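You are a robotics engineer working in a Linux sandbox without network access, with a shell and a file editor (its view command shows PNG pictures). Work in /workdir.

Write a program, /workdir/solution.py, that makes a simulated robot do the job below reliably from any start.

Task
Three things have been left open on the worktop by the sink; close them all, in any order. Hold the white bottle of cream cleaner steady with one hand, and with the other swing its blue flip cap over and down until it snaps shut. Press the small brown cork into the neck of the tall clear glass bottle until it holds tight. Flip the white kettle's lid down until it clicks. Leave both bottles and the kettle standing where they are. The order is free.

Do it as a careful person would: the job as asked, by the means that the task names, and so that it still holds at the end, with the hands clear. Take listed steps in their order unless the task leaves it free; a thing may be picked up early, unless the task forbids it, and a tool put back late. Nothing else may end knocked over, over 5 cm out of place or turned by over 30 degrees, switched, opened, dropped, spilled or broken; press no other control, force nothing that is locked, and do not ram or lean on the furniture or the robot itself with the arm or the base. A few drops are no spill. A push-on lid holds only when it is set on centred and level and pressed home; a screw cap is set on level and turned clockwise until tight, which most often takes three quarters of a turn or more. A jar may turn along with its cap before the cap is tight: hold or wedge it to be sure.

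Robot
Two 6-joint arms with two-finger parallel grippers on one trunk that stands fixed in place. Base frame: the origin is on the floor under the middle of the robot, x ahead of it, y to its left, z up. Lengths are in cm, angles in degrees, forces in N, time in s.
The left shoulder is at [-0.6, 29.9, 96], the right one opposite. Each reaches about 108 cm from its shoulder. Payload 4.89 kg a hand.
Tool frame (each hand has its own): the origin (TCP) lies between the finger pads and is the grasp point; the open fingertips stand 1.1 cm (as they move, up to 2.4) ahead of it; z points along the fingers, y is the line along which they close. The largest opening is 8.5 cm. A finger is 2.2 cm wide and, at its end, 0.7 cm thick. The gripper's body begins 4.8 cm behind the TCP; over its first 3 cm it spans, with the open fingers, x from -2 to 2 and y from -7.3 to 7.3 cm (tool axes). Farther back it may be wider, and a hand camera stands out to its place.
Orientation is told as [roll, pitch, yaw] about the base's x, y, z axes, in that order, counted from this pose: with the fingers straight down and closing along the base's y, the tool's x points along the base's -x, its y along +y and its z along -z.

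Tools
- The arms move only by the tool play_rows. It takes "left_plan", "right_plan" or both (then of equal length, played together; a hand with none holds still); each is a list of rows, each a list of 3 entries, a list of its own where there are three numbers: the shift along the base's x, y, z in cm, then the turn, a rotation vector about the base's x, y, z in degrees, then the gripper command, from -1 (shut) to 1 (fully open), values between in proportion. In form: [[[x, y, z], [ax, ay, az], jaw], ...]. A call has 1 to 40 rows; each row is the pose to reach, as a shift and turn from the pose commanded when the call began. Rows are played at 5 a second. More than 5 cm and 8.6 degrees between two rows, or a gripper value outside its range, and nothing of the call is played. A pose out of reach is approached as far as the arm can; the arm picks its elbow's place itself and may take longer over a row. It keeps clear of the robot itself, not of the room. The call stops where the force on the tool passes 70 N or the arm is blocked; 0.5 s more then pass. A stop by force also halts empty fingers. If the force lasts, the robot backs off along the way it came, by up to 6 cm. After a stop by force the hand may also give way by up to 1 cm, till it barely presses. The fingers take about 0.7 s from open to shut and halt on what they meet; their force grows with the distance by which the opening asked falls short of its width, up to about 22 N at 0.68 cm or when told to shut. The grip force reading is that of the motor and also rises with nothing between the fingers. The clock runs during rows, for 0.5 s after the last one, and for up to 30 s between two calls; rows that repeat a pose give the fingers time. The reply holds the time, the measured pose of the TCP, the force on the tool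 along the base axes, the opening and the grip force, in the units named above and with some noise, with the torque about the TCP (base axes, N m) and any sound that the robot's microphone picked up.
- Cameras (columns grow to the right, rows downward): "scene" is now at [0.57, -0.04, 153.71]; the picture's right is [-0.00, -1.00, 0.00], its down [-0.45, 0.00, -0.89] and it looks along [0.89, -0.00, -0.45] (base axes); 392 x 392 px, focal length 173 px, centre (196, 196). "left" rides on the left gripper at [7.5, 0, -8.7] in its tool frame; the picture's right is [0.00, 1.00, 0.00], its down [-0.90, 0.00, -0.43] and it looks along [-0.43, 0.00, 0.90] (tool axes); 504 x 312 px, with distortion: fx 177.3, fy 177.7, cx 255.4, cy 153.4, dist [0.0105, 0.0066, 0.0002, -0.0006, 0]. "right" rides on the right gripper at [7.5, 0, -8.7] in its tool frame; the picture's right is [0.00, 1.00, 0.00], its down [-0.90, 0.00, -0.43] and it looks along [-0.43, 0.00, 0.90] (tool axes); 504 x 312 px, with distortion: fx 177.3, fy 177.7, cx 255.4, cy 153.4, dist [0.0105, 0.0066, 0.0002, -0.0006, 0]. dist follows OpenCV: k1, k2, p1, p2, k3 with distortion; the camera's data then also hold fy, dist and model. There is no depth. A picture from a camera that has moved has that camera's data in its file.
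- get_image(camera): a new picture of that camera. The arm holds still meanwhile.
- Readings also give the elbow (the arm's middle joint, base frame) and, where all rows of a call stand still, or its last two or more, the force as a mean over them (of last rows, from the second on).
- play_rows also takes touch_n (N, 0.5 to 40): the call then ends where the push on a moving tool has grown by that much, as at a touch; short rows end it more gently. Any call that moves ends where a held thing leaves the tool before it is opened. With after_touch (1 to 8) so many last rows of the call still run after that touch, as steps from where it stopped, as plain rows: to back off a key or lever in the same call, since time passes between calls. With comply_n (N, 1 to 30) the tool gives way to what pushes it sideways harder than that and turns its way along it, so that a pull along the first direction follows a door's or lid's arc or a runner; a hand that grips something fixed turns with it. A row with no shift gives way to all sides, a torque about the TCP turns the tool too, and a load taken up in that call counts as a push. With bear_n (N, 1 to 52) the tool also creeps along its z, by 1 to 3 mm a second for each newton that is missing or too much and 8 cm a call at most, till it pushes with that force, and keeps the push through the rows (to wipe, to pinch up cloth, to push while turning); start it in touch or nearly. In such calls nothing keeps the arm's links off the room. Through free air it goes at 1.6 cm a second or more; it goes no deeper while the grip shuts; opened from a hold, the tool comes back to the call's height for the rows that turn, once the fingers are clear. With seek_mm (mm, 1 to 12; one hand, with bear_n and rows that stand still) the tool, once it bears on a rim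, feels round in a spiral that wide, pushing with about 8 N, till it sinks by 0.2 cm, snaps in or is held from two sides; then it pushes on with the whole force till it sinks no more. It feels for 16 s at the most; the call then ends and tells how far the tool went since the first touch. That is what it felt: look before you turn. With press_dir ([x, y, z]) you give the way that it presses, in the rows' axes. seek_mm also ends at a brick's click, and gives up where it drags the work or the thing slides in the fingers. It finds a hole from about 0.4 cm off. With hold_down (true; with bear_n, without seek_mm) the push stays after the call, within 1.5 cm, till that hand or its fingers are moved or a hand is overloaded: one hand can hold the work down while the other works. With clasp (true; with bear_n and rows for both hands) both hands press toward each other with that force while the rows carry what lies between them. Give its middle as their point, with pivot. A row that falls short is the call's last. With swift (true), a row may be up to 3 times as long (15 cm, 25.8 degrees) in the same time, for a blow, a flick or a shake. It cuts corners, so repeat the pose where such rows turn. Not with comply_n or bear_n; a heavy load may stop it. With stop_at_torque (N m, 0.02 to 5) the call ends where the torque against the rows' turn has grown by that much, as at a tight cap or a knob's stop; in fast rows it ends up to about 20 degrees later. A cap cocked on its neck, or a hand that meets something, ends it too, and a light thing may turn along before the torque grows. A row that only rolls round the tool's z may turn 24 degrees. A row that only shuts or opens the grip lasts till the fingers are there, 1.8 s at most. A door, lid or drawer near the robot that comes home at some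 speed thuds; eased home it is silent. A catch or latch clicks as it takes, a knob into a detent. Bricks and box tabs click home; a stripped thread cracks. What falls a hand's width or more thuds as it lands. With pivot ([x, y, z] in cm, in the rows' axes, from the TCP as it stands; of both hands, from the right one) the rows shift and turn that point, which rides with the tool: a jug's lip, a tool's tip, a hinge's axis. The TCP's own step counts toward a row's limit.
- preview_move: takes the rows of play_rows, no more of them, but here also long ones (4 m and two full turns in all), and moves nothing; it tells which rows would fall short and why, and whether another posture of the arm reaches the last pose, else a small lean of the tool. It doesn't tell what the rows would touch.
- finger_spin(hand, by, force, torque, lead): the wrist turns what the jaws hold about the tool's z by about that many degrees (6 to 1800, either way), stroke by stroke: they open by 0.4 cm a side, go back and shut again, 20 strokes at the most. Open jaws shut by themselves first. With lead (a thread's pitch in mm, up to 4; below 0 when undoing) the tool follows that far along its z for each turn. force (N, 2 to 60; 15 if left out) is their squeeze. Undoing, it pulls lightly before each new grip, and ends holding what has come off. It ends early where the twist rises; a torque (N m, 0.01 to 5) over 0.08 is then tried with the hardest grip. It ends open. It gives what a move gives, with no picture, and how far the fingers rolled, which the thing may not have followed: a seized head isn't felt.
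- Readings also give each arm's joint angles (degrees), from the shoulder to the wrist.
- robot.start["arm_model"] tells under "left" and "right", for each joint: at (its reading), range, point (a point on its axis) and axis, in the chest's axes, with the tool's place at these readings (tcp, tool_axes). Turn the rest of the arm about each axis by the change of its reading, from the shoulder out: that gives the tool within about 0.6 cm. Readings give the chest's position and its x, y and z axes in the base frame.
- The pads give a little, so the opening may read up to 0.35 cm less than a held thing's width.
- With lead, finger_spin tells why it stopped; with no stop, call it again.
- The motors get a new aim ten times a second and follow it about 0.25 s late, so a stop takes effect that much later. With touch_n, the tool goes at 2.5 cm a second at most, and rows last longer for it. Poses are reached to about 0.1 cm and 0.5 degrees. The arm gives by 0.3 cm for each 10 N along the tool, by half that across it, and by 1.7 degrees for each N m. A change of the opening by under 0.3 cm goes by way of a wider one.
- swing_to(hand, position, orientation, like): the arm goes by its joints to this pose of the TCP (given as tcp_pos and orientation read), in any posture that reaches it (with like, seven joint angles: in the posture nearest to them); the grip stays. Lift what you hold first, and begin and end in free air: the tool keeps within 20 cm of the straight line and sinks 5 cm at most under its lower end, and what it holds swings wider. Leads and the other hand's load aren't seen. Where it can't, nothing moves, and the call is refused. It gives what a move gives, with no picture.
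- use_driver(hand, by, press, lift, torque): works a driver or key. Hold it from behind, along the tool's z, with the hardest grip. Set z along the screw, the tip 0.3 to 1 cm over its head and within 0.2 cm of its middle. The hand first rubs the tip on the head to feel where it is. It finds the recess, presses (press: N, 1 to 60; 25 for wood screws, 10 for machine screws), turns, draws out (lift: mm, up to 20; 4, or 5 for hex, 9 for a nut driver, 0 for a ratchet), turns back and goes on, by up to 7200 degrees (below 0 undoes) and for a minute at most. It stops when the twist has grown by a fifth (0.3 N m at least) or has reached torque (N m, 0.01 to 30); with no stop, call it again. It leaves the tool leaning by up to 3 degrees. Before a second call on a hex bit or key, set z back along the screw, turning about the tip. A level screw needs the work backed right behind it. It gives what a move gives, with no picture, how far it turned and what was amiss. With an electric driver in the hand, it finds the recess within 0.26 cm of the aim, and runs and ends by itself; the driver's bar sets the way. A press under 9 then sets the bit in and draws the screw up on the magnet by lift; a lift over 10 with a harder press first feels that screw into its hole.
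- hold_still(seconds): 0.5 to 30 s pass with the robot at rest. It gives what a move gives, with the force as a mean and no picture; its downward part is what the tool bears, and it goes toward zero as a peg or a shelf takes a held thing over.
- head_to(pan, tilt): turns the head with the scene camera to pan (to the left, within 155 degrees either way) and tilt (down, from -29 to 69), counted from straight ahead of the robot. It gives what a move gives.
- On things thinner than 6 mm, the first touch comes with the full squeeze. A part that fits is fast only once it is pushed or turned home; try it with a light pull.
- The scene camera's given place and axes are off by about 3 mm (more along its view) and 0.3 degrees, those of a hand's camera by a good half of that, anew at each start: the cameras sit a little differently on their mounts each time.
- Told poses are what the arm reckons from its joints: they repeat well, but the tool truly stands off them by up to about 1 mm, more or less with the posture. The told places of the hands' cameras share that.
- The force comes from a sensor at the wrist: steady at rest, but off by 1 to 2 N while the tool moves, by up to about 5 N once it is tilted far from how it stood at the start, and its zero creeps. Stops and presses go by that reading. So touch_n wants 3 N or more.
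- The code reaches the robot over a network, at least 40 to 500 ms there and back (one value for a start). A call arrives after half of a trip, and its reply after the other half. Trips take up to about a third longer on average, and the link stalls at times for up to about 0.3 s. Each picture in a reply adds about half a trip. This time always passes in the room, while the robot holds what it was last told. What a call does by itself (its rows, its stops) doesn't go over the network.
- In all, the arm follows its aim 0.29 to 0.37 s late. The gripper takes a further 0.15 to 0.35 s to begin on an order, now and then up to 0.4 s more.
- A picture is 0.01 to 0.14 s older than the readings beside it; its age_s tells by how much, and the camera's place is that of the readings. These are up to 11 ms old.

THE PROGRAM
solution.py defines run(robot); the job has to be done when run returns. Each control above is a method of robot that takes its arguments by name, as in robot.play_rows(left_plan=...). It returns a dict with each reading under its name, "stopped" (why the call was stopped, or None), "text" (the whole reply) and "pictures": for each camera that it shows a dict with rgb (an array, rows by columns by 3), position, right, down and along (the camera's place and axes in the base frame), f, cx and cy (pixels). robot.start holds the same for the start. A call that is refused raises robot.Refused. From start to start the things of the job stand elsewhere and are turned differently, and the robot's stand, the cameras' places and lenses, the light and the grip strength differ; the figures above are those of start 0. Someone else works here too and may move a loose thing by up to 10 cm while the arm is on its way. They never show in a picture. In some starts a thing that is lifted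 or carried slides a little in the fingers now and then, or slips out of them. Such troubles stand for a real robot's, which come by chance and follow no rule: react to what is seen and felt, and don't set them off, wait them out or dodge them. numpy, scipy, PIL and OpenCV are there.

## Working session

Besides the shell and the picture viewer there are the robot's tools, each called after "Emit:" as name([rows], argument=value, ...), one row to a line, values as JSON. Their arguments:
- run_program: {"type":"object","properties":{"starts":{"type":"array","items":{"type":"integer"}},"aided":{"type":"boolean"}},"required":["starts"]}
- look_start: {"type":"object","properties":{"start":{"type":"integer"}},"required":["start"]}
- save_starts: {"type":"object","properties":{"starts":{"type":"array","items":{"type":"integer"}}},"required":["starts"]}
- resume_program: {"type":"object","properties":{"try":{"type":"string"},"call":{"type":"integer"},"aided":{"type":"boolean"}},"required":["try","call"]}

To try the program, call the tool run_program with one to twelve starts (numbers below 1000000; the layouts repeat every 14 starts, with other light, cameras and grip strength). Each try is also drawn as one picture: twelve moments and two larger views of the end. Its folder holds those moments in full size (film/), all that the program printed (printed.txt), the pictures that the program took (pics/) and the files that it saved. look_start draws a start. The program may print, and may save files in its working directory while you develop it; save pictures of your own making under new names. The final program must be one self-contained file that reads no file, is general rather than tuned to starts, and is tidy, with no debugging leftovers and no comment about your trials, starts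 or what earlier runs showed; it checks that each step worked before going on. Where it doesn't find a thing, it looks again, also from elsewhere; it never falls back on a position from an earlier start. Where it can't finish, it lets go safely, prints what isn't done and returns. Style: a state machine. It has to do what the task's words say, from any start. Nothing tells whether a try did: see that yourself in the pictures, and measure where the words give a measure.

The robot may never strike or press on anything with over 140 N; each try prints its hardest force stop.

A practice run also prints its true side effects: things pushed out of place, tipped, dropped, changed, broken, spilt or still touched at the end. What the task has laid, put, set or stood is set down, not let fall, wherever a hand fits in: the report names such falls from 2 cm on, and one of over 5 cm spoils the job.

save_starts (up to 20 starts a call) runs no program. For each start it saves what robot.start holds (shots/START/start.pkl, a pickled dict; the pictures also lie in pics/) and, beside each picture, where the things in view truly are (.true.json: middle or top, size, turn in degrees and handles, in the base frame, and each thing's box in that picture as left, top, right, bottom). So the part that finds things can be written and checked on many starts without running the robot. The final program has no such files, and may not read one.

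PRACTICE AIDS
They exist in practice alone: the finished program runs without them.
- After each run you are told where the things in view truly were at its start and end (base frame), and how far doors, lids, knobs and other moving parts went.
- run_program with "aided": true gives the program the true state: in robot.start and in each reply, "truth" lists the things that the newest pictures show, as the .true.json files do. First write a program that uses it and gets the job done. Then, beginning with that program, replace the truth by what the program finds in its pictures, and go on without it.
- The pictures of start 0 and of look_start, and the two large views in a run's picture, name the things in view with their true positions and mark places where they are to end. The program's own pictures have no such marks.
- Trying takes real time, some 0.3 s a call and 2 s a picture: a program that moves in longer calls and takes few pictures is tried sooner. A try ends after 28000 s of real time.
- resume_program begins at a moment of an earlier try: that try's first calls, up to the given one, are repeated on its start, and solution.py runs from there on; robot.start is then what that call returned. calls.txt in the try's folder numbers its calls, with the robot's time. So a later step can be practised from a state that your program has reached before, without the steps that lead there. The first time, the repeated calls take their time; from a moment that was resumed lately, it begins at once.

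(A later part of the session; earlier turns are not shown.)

```bash
cd /workdir && cat build.sh && wc -l src/* && cat src/f_plans.py
```

```text
#!/bin/sh
# build.sh [extra files]: solution.py = src + extras (dev recorder, experiments)
cd /workdir; cat src/[a-z]_*.py "$@" > solution.py; python -m py_compile solution.py && python -m pyflakes solution.py 2>/dev/null | head
   94 src/a_geometry.py
  160 src/b_arm.py
  222 src/c_body.py
  157 src/d_vision.py
  315 src/e_things.py
  288 src/f_plans.py
  442 src/g_job.py
 1678 total
# ---------------------------------------------------------------------------------------------
# Planning: for each step, the arm and the attitude that keep clearest of everything else
# ---------------------------------------------------------------------------------------------

# descent leads from over the skyline to the first pose of the work
Plan = namedtuple("Plan", "cost side descent work grip", defaults=(None,))
# point is the middle of the cork's head in the tool's frame
Grip = namedtuple("Grip", "tilt point")


def lid_path(kettle):
    """Places for the fingertips' leading edge that push the kettle's lid over from behind."""
    ahead, hinge = heading(kettle.state[2]), Kettle.hinge(kettle.state)
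    angles = np.radians([Kettle.OPEN_ANGLE, Kettle.OPEN_ANGLE, 65.0, 50.0, 35.0, 22.0])[:, None]
    behind = np.array([5.0, 1.0, 1.0, 1.0, 1.3, 2.0])[:, None]
    return (hinge + 12.0 * (np.cos(angles) * ahead + np.sin(angles) * UP)
            + behind * (np.cos(angles) * UP - np.sin(angles) * ahead))


def cap_path(cleaner, run_up):
    """Places for the fingertips' leading edge that swing the flip cap over.

    The finger starts run_up behind the open cap, lifts it by its rim till it stands upright
    and then bears on its top.
    """
    back, hinge = heading(cleaner.state[2]), Cleaner.hinge(cleaner.state)
    marks = []
    for angle in np.radians([Cleaner.OPEN_ANGLE, 135, 120, 105, 90, 75, 60, 45, 30, 20, 10]):
        radius, dip = (3.9, 1.3) if angle >= np.pi / 2 else (3.4 - 0.6 * angle / (np.pi / 2), 0.0)
        marks.append(hinge + (0.9 * np.sin(angle) - radius * np.cos(angle) - 0.2 * dip) * back
                     + (radius * np.sin(angle) + 0.9 * np.cos(angle) - dip) * UP)
    return np.array([marks[0] + (run_up + 0.3) * back, *marks])


def pushing(places, axes, push):
    """The tool poses that put the shut fingertips' leading edge at these places."""
    return [Pose(place - leading_edge(axes, push), axes) for place in places]


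def cork_grip(tilt=36, ahead=0.3):
    """The grip in which a cork hangs stem down while the fingers lean by tilt, the camera on top.

    The cork's axis is that far ahead of the fingers' lowest corner.
    """
    corner = np.array([-1.1, 0.0, tip_ahead(2 * Cork.RADIUS)])
    return Grip(tilt, corner + np.array([ahead, 0.0, 0.72]) @ attitude(0.0, tilt, 180.0))


def holding(middle, axes, held):
    """The tool pose at which the point held (in the tool's frame) is at middle."""
    return Pose(middle - axes @ held, axes)


class Planner:
    AMPLE, TIGHT, LEAST = 2.5, 0.5, -0.3    # clearances; the balls are a little fatter than the arm
    CORK_GAP = 5.0                  # opening of the fingers round the cork
    CORK_LIFT = 5.0                 # height over the cork at which the last look at it is taken
    MOUTH_VIEW = 52.6               # height from which a hand's camera looks down the glass bottle

    def __init__(self, body, things):
        self.body, self.things = body, things

    def posts(self, *without):
        return [post for kind, thing in self.things.items() if kind not in without for post in thing.posts()]

    def resting(self, side):
        return self.body.arm[side].inverse(*self.body.rest(side))

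    def bearing(self, side, place):
        arm = self.body.arm[side]
        return azimuth_of(place - arm.base * arm.mirror)

    def rate(self, side, poses, gap, posts, near=(), other=None):
        """What it costs, in clearance missed, to move along the poses; infinite if it can't be done."""
        arm = self.body.arm[side]
        joints = arm.inverse(*interpolate([poses[0], *poses], 2.0, 7.5))
        if not arm.allows(joints).all():
            return np.inf
        balls = arm.balls(joints, gap)
        clear = self.body.room.clearance(balls, posts, near)
        if other is not None:
            clear = np.minimum(clear, distance_between(balls, other) - 3.0)
        missed = np.maximum(self.AMPLE - clear, 0)
        return (missed.max() ** 2 + 0.1 * np.sum(missed ** 2) + 30.0 * max(self.TIGHT - clear.min(), 0)
                + (100.0 if clear.min() < self.LEAST else 0.0))

    def way_up(self, side, start, gap, other=None):
        """The cost and the poses of the best way from start to over the skyline."""
        arm, hand, posts = self.body.arm[side], hand_balls(gap), self.posts()
        inward = self.bearing(side, start.p) + 180.0
        best = (np.inf, [])
        for back, slant, turn in product((0, 4, 10), (0, 0.4, 0.9), (0, 50, -50)):
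            extra = 0.03 * back + 0.3 * slant
            if extra >= best[0] or (turn and not slant):
                continue
            corner = Pose(start.p - back * start.R[:, 2], start.R)
            rise = max(0.0, SKYLINE + 1.2 - (corner.p[2] + hand[:, :3] @ start.R[2] - hand[:, 3]).min())
            poses = [start, corner, Pose(corner.p + rise * (UP + slant * heading(inward + turn)), start.R)]
            cost = extra + self.rate(side, poses, gap, posts, other=other)
            if cost < best[0] and self.body.room.headroom(arm.balls(arm.inverse(*poses[-1]), gap)) > 0:
                best = (cost, poses)
        return best

    def ranked(self, options, gap, posts, near=(), other=None):
        """Plans from (cost, side, work) options, the cheapest first.  The fingers may touch the posts in near."""
        heap = [(cost, number, 0, Plan(cost, side, None, *rest)) for number, (cost, side, *rest) in enumerate(options)]
        heapq.heapify(heap)
        while heap and heap[0][0] < 100.0:
            cost, number, stage, plan = heapq.heappop(heap)
            if stage == 0:
                cost += self.rate(plan.side, plan.work, gap, posts, near, other)
            elif stage == 1:
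                extra, ascent = self.way_up(plan.side, plan.work[0], gap, other)
                cost += extra
                plan = plan._replace(cost=cost, descent=ascent[::-1])
            else:
                if self.reachable(plan, other):
                    yield plan
                continue
            heapq.heappush(heap, (cost, number, stage + 1, plan))

    def reachable(self, plan, other):
        """Whether the arm can get from its rest to the top of the descent, past the other arm."""
        if other is None:
            other = self.body.arm[OTHER[plan.side]].balls(self.resting(OTHER[plan.side]), FULL_GAP)
        top = self.body.arm[plan.side].inverse(*plan.descent[0])
        return self.body.route(plan.side, self.resting(plan.side), top, other) is not None

    @staticmethod
    def first(plans, purpose):
        for plan in plans:
            return plan
        raise Setback(f"there is no free way to {purpose}")

    def overlook(self, thing, sides=SIDES):
        """The side and the pose from which a hand's camera has a good view down on a thing."""
        target = thing.middle_seen
        options = []
        for side, tilt, short, turn in product(sides, (0, 12, 24), range(4, 33, 4), (0, -25, 25)):
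            arm, bearing = self.body.arm[side], self.bearing(side, target)
            axes = attitude(bearing + turn, tilt)
            camera = above(target - short * heading(bearing), SKYLINE - WORKTOP + 13.0)
            x, _, z = (target - camera) @ axes
            pose = Pose(camera - axes @ CAMERA_IN_TOOL, axes)
            joints = arm.inverse(*pose)
            if (0.1 < -x / z < 0.4 and arm.allows(joints)
                    and self.body.room.headroom(arm.balls(joints, FULL_GAP)) > 0.5):
                options.append((abs(short - 12) + 0.1 * (abs(turn) + abs(bearing)), side, pose))
        return self.first(sorted(options, key=lambda option: option[0]), "look from above")[1:]

    def lid_flip(self):
        kettle = self.things[Kettle]
        azimuth, places = kettle.state[2], lid_path(kettle)
        options = [(0.02 * (forward + abs(sideways)) + 0.004 * abs(self.bearing(side, kettle.place)), side,
                    pushing(places, leaning(azimuth, forward, sideways, roll), heading(azimuth)))
                   for side, forward, sideways, roll in product(SIDES, (0, 20, 40), (0, 25, -25), (0, 90, -90, 180))]
        plans = self.ranked(options, 0.0, self.posts(Kettle), kettle.body_posts())
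        return self.first(plans, "the kettle's lid")

    def lid_press(self):
        kettle = self.things[Kettle]
        spot = above(Kettle.hinge(kettle.state) + Kettle.KNOB_OUT * heading(kettle.state[2]), Kettle.LID_TOP)
        options = [(0.02 * tilt + 0.004 * abs(self.bearing(side, spot)), side,
                    pushing(spot + np.outer((3.5, -1.5), UP), attitude(self.bearing(side, spot), tilt), np.zeros(3)))
                   for side, tilt in product(SIDES, (0, 20))]
        return self.first(self.ranked(options, 0.0, self.posts(Kettle), kettle.body_posts()), "the kettle's lid")

    def cap_swings(self, side, other):
        cleaner = self.things[Cleaner]
        azimuth = cleaner.state[2]
        options = []
        for run_up in (2.6, 1.7, 1.0):
            places = cap_path(cleaner, run_up)
            for (forward, cost), sideways, roll in product(
                    ((15, 0.0), (0, 0.1), (30, 0.3), (-12, 1.0), (-24, 2.5)), range(-45, 46, 15), (0, 90, -90, 180)):
                axes = leaning(azimuth + 180.0, forward, sideways, roll)
                options.append((cost + 0.02 * abs(sideways) + (0.3 if roll % 180 else 0.0) + 0.4 * (2.6 - run_up), side,
                                pushing(places, axes, -heading(azimuth))))
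        return self.ranked(options, 0.0, self.posts(Cleaner), cleaner.posts(), other)

    def cleaner_grasps(self):
        """(cost, tool pose) for holding the cleaner: best by its flat sides, else from any side by its shoulder."""
        cleaner = self.things[Cleaner]
        for turn, tilt, roll, height in product((90, -90), (62, 72, 52, 82, 44), (0, 180), (10.0, 13.0)):
            azimuth = cleaner.state[2] + turn
            grasp = above(cleaner.place - (1.6 + max(0, 72 - tilt) / 28) * heading(azimuth), height)
            yield 0.02 * abs(tilt - 65) + 0.1 * (height - 10.0) + roll / 180, Pose(grasp, attitude(azimuth, tilt, roll))
        for turn, tilt, roll, height in product((70, 110, -70, -110), (62, 72, 82), (0, 180), (10.0, 13.0)):
            azimuth = cleaner.state[2] + turn
            grasp = above(cleaner.place - (0.9 + max(0, 72 - tilt) / 28) * heading(azimuth), height)
            yield 10 + 0.02 * abs(tilt - 65) + 0.1 * (height - 10.0) + roll / 180, Pose(grasp, attitude(azimuth, tilt, roll))
        for turn, tilt, roll in product(range(0, 360, 15), (85, 72, 60), (0, 180)):
            azimuth = cleaner.state[2] + turn
            yield (8.0 + 0.02 * (85 - tilt) + roll / 180,
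                   Pose(above(cleaner.place, Cleaner.SHOULDER), attitude(azimuth, tilt, roll)))

    def cleaner_hold(self):
        """The plans for the hand that holds the cleaner and for the one that swings its cap."""
        options = [(cost, side, [Pose(grasp.p - 9.0 * grasp.R[:, 2], grasp.R), grasp])
                   for side, (cost, grasp) in product(SIDES, self.cleaner_grasps())]
        pairs = []
        for hold in self.ranked(options, FULL_GAP, self.posts()):
            if sum(hold.side == tried.side and np.linalg.norm(hold.work[0].p - tried.work[0].p) < 3.0
                   for _, tried, _ in pairs) >= 2:
                continue
            if pairs and hold.cost > pairs[0][0] - 0.5:
                break
            arm = self.body.arm[hold.side]
            swing = next(self.cap_swings(OTHER[hold.side], arm.balls(arm.inverse(*hold.work[-1]), FULL_GAP)), None)
            if swing:
                pairs = sorted([*pairs, (hold.cost + swing.cost, hold, swing)], key=lambda pair: pair[0])
        return self.first(pairs, "hold the cleaner")[1:]

    def cork_insertions(self, side, grip, roll):
        """Plans that bring the camera straight over the bottle's mouth, then a held cork over it and into it.

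        Those come first that need little turning of the wrist from its present roll.
        """
        bottle, arm = self.things[GlassBottle], self.body.arm[side]
        seat = above(bottle.place, GlassBottle.HEIGHT + Cork.HALF_HEAD)
        options = []
        for turn in range(-80, 81, 10):
            azimuth = self.bearing(side, bottle.place) + turn
            axes = attitude(azimuth, grip.tilt, 180.0)
            work = [holding(above(seat, self.MOUTH_VIEW), attitude(azimuth, 22.0, 180.0), CAMERA_IN_TOOL),
                    holding(seat + 3.2 * UP, axes, grip.point), holding(seat, axes, grip.point)]
            joints = arm.inverse(*work[-1])
            if arm.allows(joints):
                options.append((0.01 * abs(abs(turn) - 35) + 0.2 * abs(joints[5] - roll), side, work))
        return self.ranked(options, self.CORK_GAP, self.posts(GlassBottle, Cork), bottle.posts())

    def cork_inspection(self):
        """The plan for looking at the cork at a slant from two sides; or None."""
        middle = Cork.middle(self.things[Cork].state)
        options = []
        for side, turn, spread in product(SIDES, range(-100, 101, 20), (35, 20)):
            bearing = self.bearing(side, middle)
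            work = [holding(middle + 12.0 * UP - 14.0 * heading(azimuth), attitude(azimuth, 15), CAMERA_IN_TOOL)
                    for azimuth in (bearing + turn - spread, bearing + turn + spread)]
            options.append((0.01 * abs(turn) + 0.1 * (35 - spread) + 0.004 * abs(bearing), side, work))
        return next(self.ranked(options, FULL_GAP, self.posts()), None)

    def cork_grips(self, side):
        """(cost, tool axes, grip) for the ways to take the cork so that it can go into the bottle."""
        cork = self.things[Cork]
        if cork.state[3] == Cork.UPRIGHT:
            return [(0.04 * abs(tilt - 36) + 0.01 * abs(abs(turn) - 35),
                     attitude(self.bearing(side, cork.place) + turn, tilt, 180.0), cork_grip(tilt))
                    for tilt, turn in product((36, 45, 27, 54), range(-80, 81, 10))]
        if cork.state[3] == Cork.LYING:
            return [(0.04 * abs(tilt - 45), attitude(cork.state[2], 90.0 - tilt),
                     cork_grip(tilt, 2.2 * np.cos(np.radians(tilt)) - 0.85)) for tilt in (45, 54)]
        return []

    def cork_pick(self):
        """The best plan for taking the cork, judged together with putting it into the bottle; or None."""
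        middle = Cork.middle(self.things[Cork].state)
        options = [(cost + 0.004 * abs(self.bearing(side, middle)), side,
                    [holding(middle + rise * UP, axes, grip.point) for rise in (self.CORK_LIFT, 0.0)], grip)
                   for side in SIDES for cost, axes, grip in self.cork_grips(side)]
        least, best = np.inf, None
        for pick in islice(self.ranked(options, self.CORK_GAP, self.posts(Cork)), 40):
            if pick.cost > least - 0.4:
                break
            roll = self.body.arm[pick.side].inverse(*pick.work[-1])[5]
            insertion = next(self.cork_insertions(pick.side, pick.grip, roll), None)
            if insertion and pick.cost + insertion.cost < least:
                least, best = pick.cost + insertion.cost, pick
        return best

    def cork_turn(self):
        """The plan for taking a cork that lies awkwardly or stands on its head, and laying it down better."""
        cork = self.things[Cork]
        middle, lying = Cork.middle(cork.state), cork.state[3] == Cork.LYING
        point = np.array([0.0, 0.0, tip_ahead(2 * Cork.RADIUS) - (0.85 if lying else 0.1)])
        options = []
        for side, turn, roll in product(SIDES, range(-120, 121, 30), (0, 180)):
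            azimuth = self.bearing(side, middle) + turn
            if lying:
                cost, first, last = 0.02 * abs(turn), attitude(cork.state[2], 0, roll), attitude(azimuth, 0, roll)
            else:
                cost, first, last = 0.01 * (180 - roll), attitude(azimuth, 45, roll), attitude(azimuth, -45, roll)
            options.append((cost + 0.004 * abs(self.bearing(side, middle)), side,
                            [holding(middle + rise * self.CORK_LIFT * UP, axes, point)
                             for rise, axes in ((1, first), (0, first), (1, first), (1, last), (0, last))]))
        return self.first(self.ranked(options, self.CORK_GAP, self.posts(Cork)), "the cork")
```

```bash
cd /workdir && cat src/g_job.py
```

```text
# ---------------------------------------------------------------------------------------------
# The job as a state machine: each state does one step, checks it and returns the next state
# ---------------------------------------------------------------------------------------------

class Job:
    UNDONE = {Kettle: "the kettle's lid is not shut",
              Cleaner: "the cream cleaner's cap is not shut",
              Cork: "the cork is not fast in the glass bottle"}
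    TRIES = 6                       # for each of the three things
    SETBACKS = 24                   # in all
    HOVER = 1.8                     # height of the cork's stem over the mouth while it is aimed
    # Each try at seating the cork: how far ahead of and beside the mouth the hand aims, and the force.
    # The cork can pivot between the pads, so its stem is more often off along the hand than across it.
    SEATINGS = [(0.0, 0.0, 14.0), (0.0, 0.0, 18.0), (-0.35, 0.0, 16.0), (0.35, 0.0, 16.0),
                (0.0, 0.25, 16.0), (0.0, -0.25, 16.0), (-0.7, 0.0, 16.0), (0.7, 0.0, 16.0)]

    def __init__(self, robot):
        self.body = Body(robot)
        self.things = {}
        self.planner = Planner(self.body, self.things)
        self.tries = dict.fromkeys(self.UNDONE, 0)
        self.done = set()
        self.surveys = 0
        self.missed = {}            # where a close look has just failed to find a thing
        self.doubted = set()        # neighbours that have called for a new survey during this step
        self.entry = {side: self.body.rest(side) for side in SIDES}     # where each hand last went down
        self.plan = None            # the plan that is being carried out
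        self.hold = None            # the plan of the hand that is at the cleaner's body
        self.pick = None            # the plan by which the cork was taken, until it is put down again
        self.carrying = False       # whether it is still in the fingers
        self.grip = None            # how it was last seen to sit in them
        self.seatings = []          # the tries at seating it that are left
        self.idle_force = 0.0       # what the force sensor read before the cork met the bottle

    def run(self):
        state, setbacks = self.survey, 0
        while state:
            try:
                state = state()
            except (Setback, self.body.robot.Refused) as setback:
                print(f"Setback in {state.__name__}: {setback}")
                setbacks += 1
                if state == self.finish:
                    break
                state = self.recover if setbacks < self.SETBACKS else self.finish
        for kind, message in self.UNDONE.items():
            if kind not in self.done:
                print("Not done:", message)

    # Steps that the states share

    def confirm(self, view, kind, within=1.5, doubt=0.0):
        """The thing as a new picture shows it, provided that it still stands where it did.

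        A shift along the line of sight counts less, since one picture tells it poorly.
        """
        thing = self.things[kind]
        found = thing.refit([view])
        shift, sight = found.place - thing.place, unit(thing.middle_seen - view.origin)
        if found.score < kind.SURE - doubt or np.linalg.norm(shift - 0.6 * (shift @ sight) * sight) > within:
            self.missed[kind] = thing
            raise Setback(f"the {kind.NAME} is not where it was")
        return found

    def sight(self, kind):
        """Look down on a thing and its neighbours with one hand's camera, and refine its place."""
        body = self.body
        side, pose = self.planner.overlook(self.things[kind])
        body.park(OTHER[side])
        body.travel(side, pose)
        view = body.look(side)
        self.things[kind] = target = self.confirm(view, kind)
        for other in {Kettle, Cleaner, GlassBottle} - self.doubted - {kind}:
            thing = self.things[other]
            if thing.distance(target) < 30.0 and thing.in_sight(view) and not thing.stands([view]):
                self.doubted.add(other)
                raise Setback(f"the {other.NAME} may have been moved")

    def descend(self, plan, gap):
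        """Bring the plan's hand over and down to where its work begins."""
        self.body.jaw[plan.side] = gap
        self.body.travel(plan.side, plan.descent[0])
        self.entry[plan.side] = plan.descent[0]
        self.body.follow(plan.side, plan.descent[1:], step=2.5)

    def withdraw(self, side):
        """Take the hand up to over the skyline by the clearest way, or else back to where it came from."""
        body = self.body
        if body.room.headroom(body.balls(side)) < 0:
            poses = self.planner.way_up(side, body.aim[side], body.gap(side), body.balls(OTHER[side]))[1]
            body.follow(side, poses[1:] or [self.entry[side]], step=3.0)

    def let_go_of_cleaner(self):
        """Take the hand at the cap away first, then open the other and back it out the way it came."""
        body, hold = self.body, self.hold
        self.withdraw(OTHER[hold.side])
        body.park(OTHER[hold.side])
        body.grip(hold.side, FULL_GAP)
        self.hold = None
        body.follow(hold.side, hold.descent[::-1], step=3.0)

    def has_cork(self):
        self.carrying = self.carrying and abs(self.body.gap(self.pick.side) - 2 * Cork.RADIUS) < 0.5
        return self.carrying

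    def check_cork(self):
        if not self.has_cork():
            raise Setback("the cork is not in the fingers")

    def close_on_cork(self):
        self.body.grip(self.pick.side, 0.0)
        self.carrying = True
        self.check_cork()

    def let_go_of_cork(self, rise):
        body, side = self.body, self.pick.side
        body.grip(side, Planner.CORK_GAP)
        self.pick, self.carrying = None, False
        body.follow(side, [body.shifted(side, rise * UP)], step=1.5)

    def approach_mouth(self, gap):
        """Bring the camera of the hand that took the cork over the glass bottle's mouth."""
        body, side = self.body, self.pick.side
        insertions = self.planner.cork_insertions(side, self.grip, body.joints(side)[5])
        self.plan = self.planner.first(insertions, "the bottle's mouth")
        body.park(OTHER[side])
        self.descend(self.plan, gap)
        self.seatings = list(self.SEATINGS)

    def complete(self, kind):
        self.done.add(kind)
        self.doubted.clear()
        return self.choose

    # States: finding out what there is to do

    def survey(self):
        """Look over the whole worktop with both hands and the head; each survey from other places."""
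        body = self.body
        shift = ((0, 0), (-4, 7), (4, -7))[self.surveys % 3]
        self.surveys += 1
        views = []
        for places in ({"left": 42.0, "right": -10.0}, {"right": -38.0, "left": 16.0}):
            for side, y in places.items():
                if not (self.has_cork() and self.pick.side == side):
                    body.jaw[side] = FULL_GAP
                body.travel(side, Pose(np.array([52.0 + shift[0], y + shift[1], SKYLINE + 12.5]), attitude(0, 12)))
            views += [body.look(side) for side in SIDES]
        for side in SIDES:
            body.park(side)
        views.append(body.face(above((76.0, 0.0), 0.0)))
        body.room = Room(find_worktop_front(views))
        self.take_stock(views)
        return self.choose

    def take_stock(self, views):
        """Find each thing afresh, the large ones first."""
        taken = []
        loose_cork = not self.has_cork() and Cork not in self.done
        for kind in (Kettle, Cleaner, GlassBottle, Cork) if loose_cork else (Kettle, Cleaner, GlassBottle):
            found = kind.find(views, self.body.room.front + 2.0, taken, self.missed.pop(kind, None))
            self.things[kind] = self.things[kind].updated(found, views) if kind in self.things else found
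            taken += self.things[kind].posts()

    def choose(self):
        """Go on with the cork if it is in the fingers, else with the first thing that has not failed too often."""
        left = [kind for kind in self.UNDONE if kind not in self.done and self.tries[kind] < self.TRIES]
        if self.has_cork():
            self.tries[Cork] += 1
            return self.carry_cork if Cork in left and self.grip else self.put_cork_back
        if not left:
            return self.finish
        kind = min(left, key=lambda kind: self.tries[kind] // 3)
        self.tries[kind] += 1
        return {Kettle: self.flip_lid, Cleaner: self.hold_cleaner,
                Cork: self.check_mouth if self.pick else self.sight_cork}[kind]

    # States: the kettle

    def flip_lid(self):
        """Push the lid over from behind with the shut fingertips."""
        body = self.body
        self.sight(Kettle)
        self.plan = plan = self.planner.lid_flip()
        body.park(OTHER[plan.side])
        self.descend(plan, 0.0)
        body.listen()
        body.follow(plan.side, plan.work[1:], step=1.0, touch_n=10.0)
        return self.check_lid

    def check_lid(self):
        """See from above that the lid is down; it is latched if it has clicked."""
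        body, side = self.body, self.plan.side
        self.withdraw(side)
        body.travel(side, self.planner.overlook(self.things[Kettle], [side])[1])
        view = body.look(side)
        self.things[Kettle] = kettle = self.confirm(view, Kettle)
        if kettle.lid_up([view]):
            raise Setback("the kettle's lid is still up")
        kettle.state[3] = 0.0
        return self.complete(Kettle) if "click" in body.listen() else self.press_lid

    def press_lid(self):
        """Press a lid that is down by its knob.  It is latched if it clicks or lies as low as it can."""
        body = self.body
        plan = self.planner.lid_press()
        body.park(OTHER[plan.side])
        self.descend(plan, 0.0)
        if body.feel(plan.side, plan.work[-1].p - plan.work[0].p, 4.0):
            body.press_down(plan.side, 14.0)
        latched = "click" in body.listen() or abs(body.tip_height(plan.side) - Kettle.LID_TOP) < 1.0
        body.stay(plan.side, 2, shift=4.0 * UP)
        self.withdraw(plan.side)
        if not latched:
            raise Setback("the kettle's lid did not latch")
        return self.complete(Kettle)

    # States: the cream cleaner

    def hold_cleaner(self):
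        """Take the bottle by its flat sides; the fingers then tell exactly where its middle is."""
        body = self.body
        self.sight(Cleaner)
        cleaner = self.things[Cleaner]
        hold, swing = self.planner.cleaner_hold()
        body.park(swing.side)
        self.descend(hold, FULL_GAP)
        self.hold = hold
        view = body.look(hold.side)
        if cleaner.wide_open and cleaner.in_sight(view):
            self.confirm(view, Cleaner, doubt=0.1)
        body.follow(hold.side, hold.work[1:], step=2.0)
        if abs(body.grip(hold.side, 0.0) - Cleaner.THICKNESS) > 0.8:
            raise Setback("the cleaner is not in the fingers")
        across = hold.work[-1].R[:, 1]
        cleaner.state[:2] += (across * ((body.pose(hold.side).p - cleaner.place) @ across))[:2]
        return self.swing_cap

    def swing_cap(self):
        """Swing the cap over with the other hand's shut fingertips."""
        body, side = self.body, OTHER[self.hold.side]
        self.plan = plan = self.planner.first(self.planner.cap_swings(side, body.balls(self.hold.side)), "the cap")
        self.descend(plan, 0.0)
        body.listen()
        body.follow(side, plan.work[1:], step=0.6, touch_n=12.0)
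        return self.snap_cap

    def snap_cap(self):
        """Press the cap home.  It is shut if it is down to its height and has clicked, now or before."""
        body, side, cleaner = self.body, self.plan.side, self.things[Cleaner]
        body.stay(side, 2)
        idle = body.force(side)[2]
        touched, clicked = body.feel(side, -1.6 * UP, 4.0), cleaner.down
        for force in (12.0, 22.0) if touched else ():
            body.press_down(side, force + idle)
            clicked = clicked or "click" in body.listen()
            if clicked:
                break
        height = body.tip_height(side)
        body.stay(side, 2, shift=2.5 * UP)
        if not clicked or abs(height - Cleaner.CAP_TOP) > 0.45:
            raise Setback("the cap did not snap shut")
        cleaner.state[3] = 0.0
        self.complete(Cleaner)
        return self.release_cleaner

    def release_cleaner(self):
        self.let_go_of_cleaner()
        return self.choose

    # States: the cork

    def sight_cork(self):
        """Look down on the cork.  If it may have fallen or been turned, it gets a closer look."""
        self.sight(Cork)
        untouched = self.tries[Cork] == 1 and self.things[Cork].state[3] == Cork.UPRIGHT
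        self.plan = None if untouched else self.planner.cork_inspection()
        return self.inspect_cork if self.plan else self.take_cork

    def inspect_cork(self):
        """See from two sides whether the cork stands on its stem, lies or stands on its head."""
        body, side = self.body, self.plan.side
        body.park(OTHER[side])
        self.descend(self.plan, FULL_GAP)
        views = [body.look(side)]
        body.follow(side, self.plan.work[1:], step=2.5)
        views.append(body.look(side))
        self.things[Cork] = self.things[Cork].examine(views)
        self.things[Cork] = self.confirm(views[-1], Cork)
        self.withdraw(side)
        return self.take_cork

    def take_cork(self):
        """Take the cork by its head, after a last look from just over it."""
        body = self.body
        plan = self.planner.cork_pick() or self.planner.cork_turn()
        side, planned = plan.side, self.things[Cork]
        body.park(OTHER[side])
        self.descend(plan, Planner.CORK_GAP)
        shift = self.confirm(body.look(side), Cork).place - planned.place
        plan = plan._replace(work=[Pose(pose.p + shift, pose.R) for pose in plan.work])
        body.follow(side, plan.work[:2], step=1.5)
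        self.pick, self.grip = plan, plan.grip
        self.close_on_cork()
        del self.things[Cork]
        return self.lift_cork if plan.grip else self.turn_cork

    def turn_cork(self):
        self.body.follow(self.pick.side, self.pick.work[2:4], step=2.0)
        return self.set_cork_down

    def lift_cork(self):
        self.body.follow(self.pick.side, self.pick.descent[::-1], step=3.0)
        return self.carry_cork

    def carry_cork(self):
        self.check_cork()
        self.approach_mouth(0.0)
        return self.find_mouth

    def check_mouth(self):
        """A cork that has left the fingers may have dropped into the bottle's mouth; if so, take it there."""
        body, side = self.body, self.pick.side
        self.grip = cork_grip()
        self.approach_mouth(Planner.CORK_GAP)
        view = body.look(side)
        self.things[GlassBottle] = bottle = self.confirm(view, GlassBottle, within=2.5)
        if not bottle.corked(view):
            self.pick = None
            self.withdraw(side)
            return self.sight_cork
        middle = Cork.head_near(view, above(bottle.place, GlassBottle.HEIGHT + Cork.HALF_HEAD + 0.2))
        body.follow(side, [holding(middle + rise * UP, self.plan.work[-1].R, self.grip.point) for rise in (3.0, 0.0)],
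                    step=1.0)
        self.close_on_cork()
        return self.seat_cork

    def find_mouth(self):
        """Move the camera onto the bottle's axis, from where the mouth's place is seen exactly."""
        body, side = self.body, self.plan.side
        for _ in range(3):
            self.check_cork()
            view = body.look(side)
            self.things[GlassBottle] = bottle = self.confirm(view, GlassBottle, within=2.5).centred(view)
            error = (bottle.place - view.origin) * [1, 1, 0]
            if np.linalg.norm(error) < 0.25:
                break
            body.follow(side, [body.shifted(side, error)])
        return self.aim_cork

    def aim_cork(self):
        """See how the cork sits in the fingers by now, and bring its stem over the mouth."""
        body, side, axes = self.body, self.plan.side, self.plan.work[-1].R
        over = above(self.things[GlassBottle].place, GlassBottle.HEIGHT + Cork.STEM_END + self.HOVER)
        body.follow(side, [holding(over, axes, self.grip.point)], step=1.5)
        self.check_cork()
        view, now = body.look(side), body.pose(side)
        expected = now.p + now.R @ self.grip.point
        point = self.grip.point + (Cork.head_near(view, expected) - expected) @ now.R
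        point[1] = np.clip(point[1], -0.2, 0.2)
        self.grip = self.grip._replace(point=point)
        ahead, aside, _ = self.seatings[0]
        offset = ahead * np.cross(UP, axes[:, 1]) + aside * axes[:, 1]
        body.settle(side, holding(over + offset, now.R, point).p)
        return self.seat_cork

    def seat_cork(self):
        """Lower the cork till it bears on the bottle, then press it home."""
        body, side = self.body, self.plan.side
        force = self.seatings.pop(0)[2]
        body.stay(side, 2)
        self.idle_force = body.force(side)[2]
        mouth = body.aim[side].p[2] - self.HOVER
        for _ in range(2):          # a stop above the mouth may be no more than the sensor's noise
            touched = body.feel(side, (mouth - 2.0 - body.aim[side].p[2]) * UP, 3.0)
            self.check_cork()
            if body.aim[side].p[2] < mouth:
                break
        if touched:
            body.press_down(side, force + self.idle_force)
        return self.test_cork

    def test_cork(self):
        """Pull lightly: the cork is fast if the bottle's weight comes to hang on it."""
        body, side = self.body, self.plan.side
        for rise in (0.45, 0.15, 0.15, 0.15, 0.15, 0.15, 0.15):
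            body.stay(side, 3, shift=rise * UP)
            if body.force(side)[2] - self.idle_force < -2.2:
                body.stay(side, 2, shift=-0.2 * UP)
                return self.release_cork
        self.check_cork()
        body.follow(side, [body.shifted(side, 2.5 * UP)], step=1.0)
        if not self.seatings:
            return self.put_cork_back
        camera = above(self.things[GlassBottle].place, Planner.MOUTH_VIEW)
        body.follow(side, [holding(camera, self.plan.work[0].R, CAMERA_IN_TOOL)], step=1.5)
        return self.find_mouth

    def release_cork(self):
        self.complete(Cork)
        self.let_go_of_cork(3.0)
        self.withdraw(self.plan.side)
        return self.choose

    def put_cork_back(self):
        """Bring the cork back over the place that it was taken from."""
        self.withdraw(self.pick.side)
        self.body.park(OTHER[self.pick.side])
        self.descend(self.pick, 0.0)
        self.body.follow(self.pick.side, self.pick.work[:1])
        return self.set_cork_down

    def set_cork_down(self):
        """Lower the cork till it stands or lies on the worktop, and only then let go."""
        self.body.feel(self.pick.side, -(Planner.CORK_LIFT + 0.2) * UP, 3.0)
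        self.let_go_of_cork(Planner.CORK_LIFT)
        return self.recover

    # States: after a setback, and the end

    def clear_hands(self):
        """Let go of the cleaner and take both hands up and away; a cork stays in the fingers."""
        if self.hold:
            self.let_go_of_cleaner()
        for side in SIDES:
            self.withdraw(side)
        for side in SIDES:
            self.body.park(side)

    def recover(self):
        self.clear_hands()
        return self.survey

    def finish(self):
        if self.has_cork():
            self.put_cork_back()
            self.set_cork_down()
        self.clear_hands()


def run(robot):
    Job(robot).run()
```

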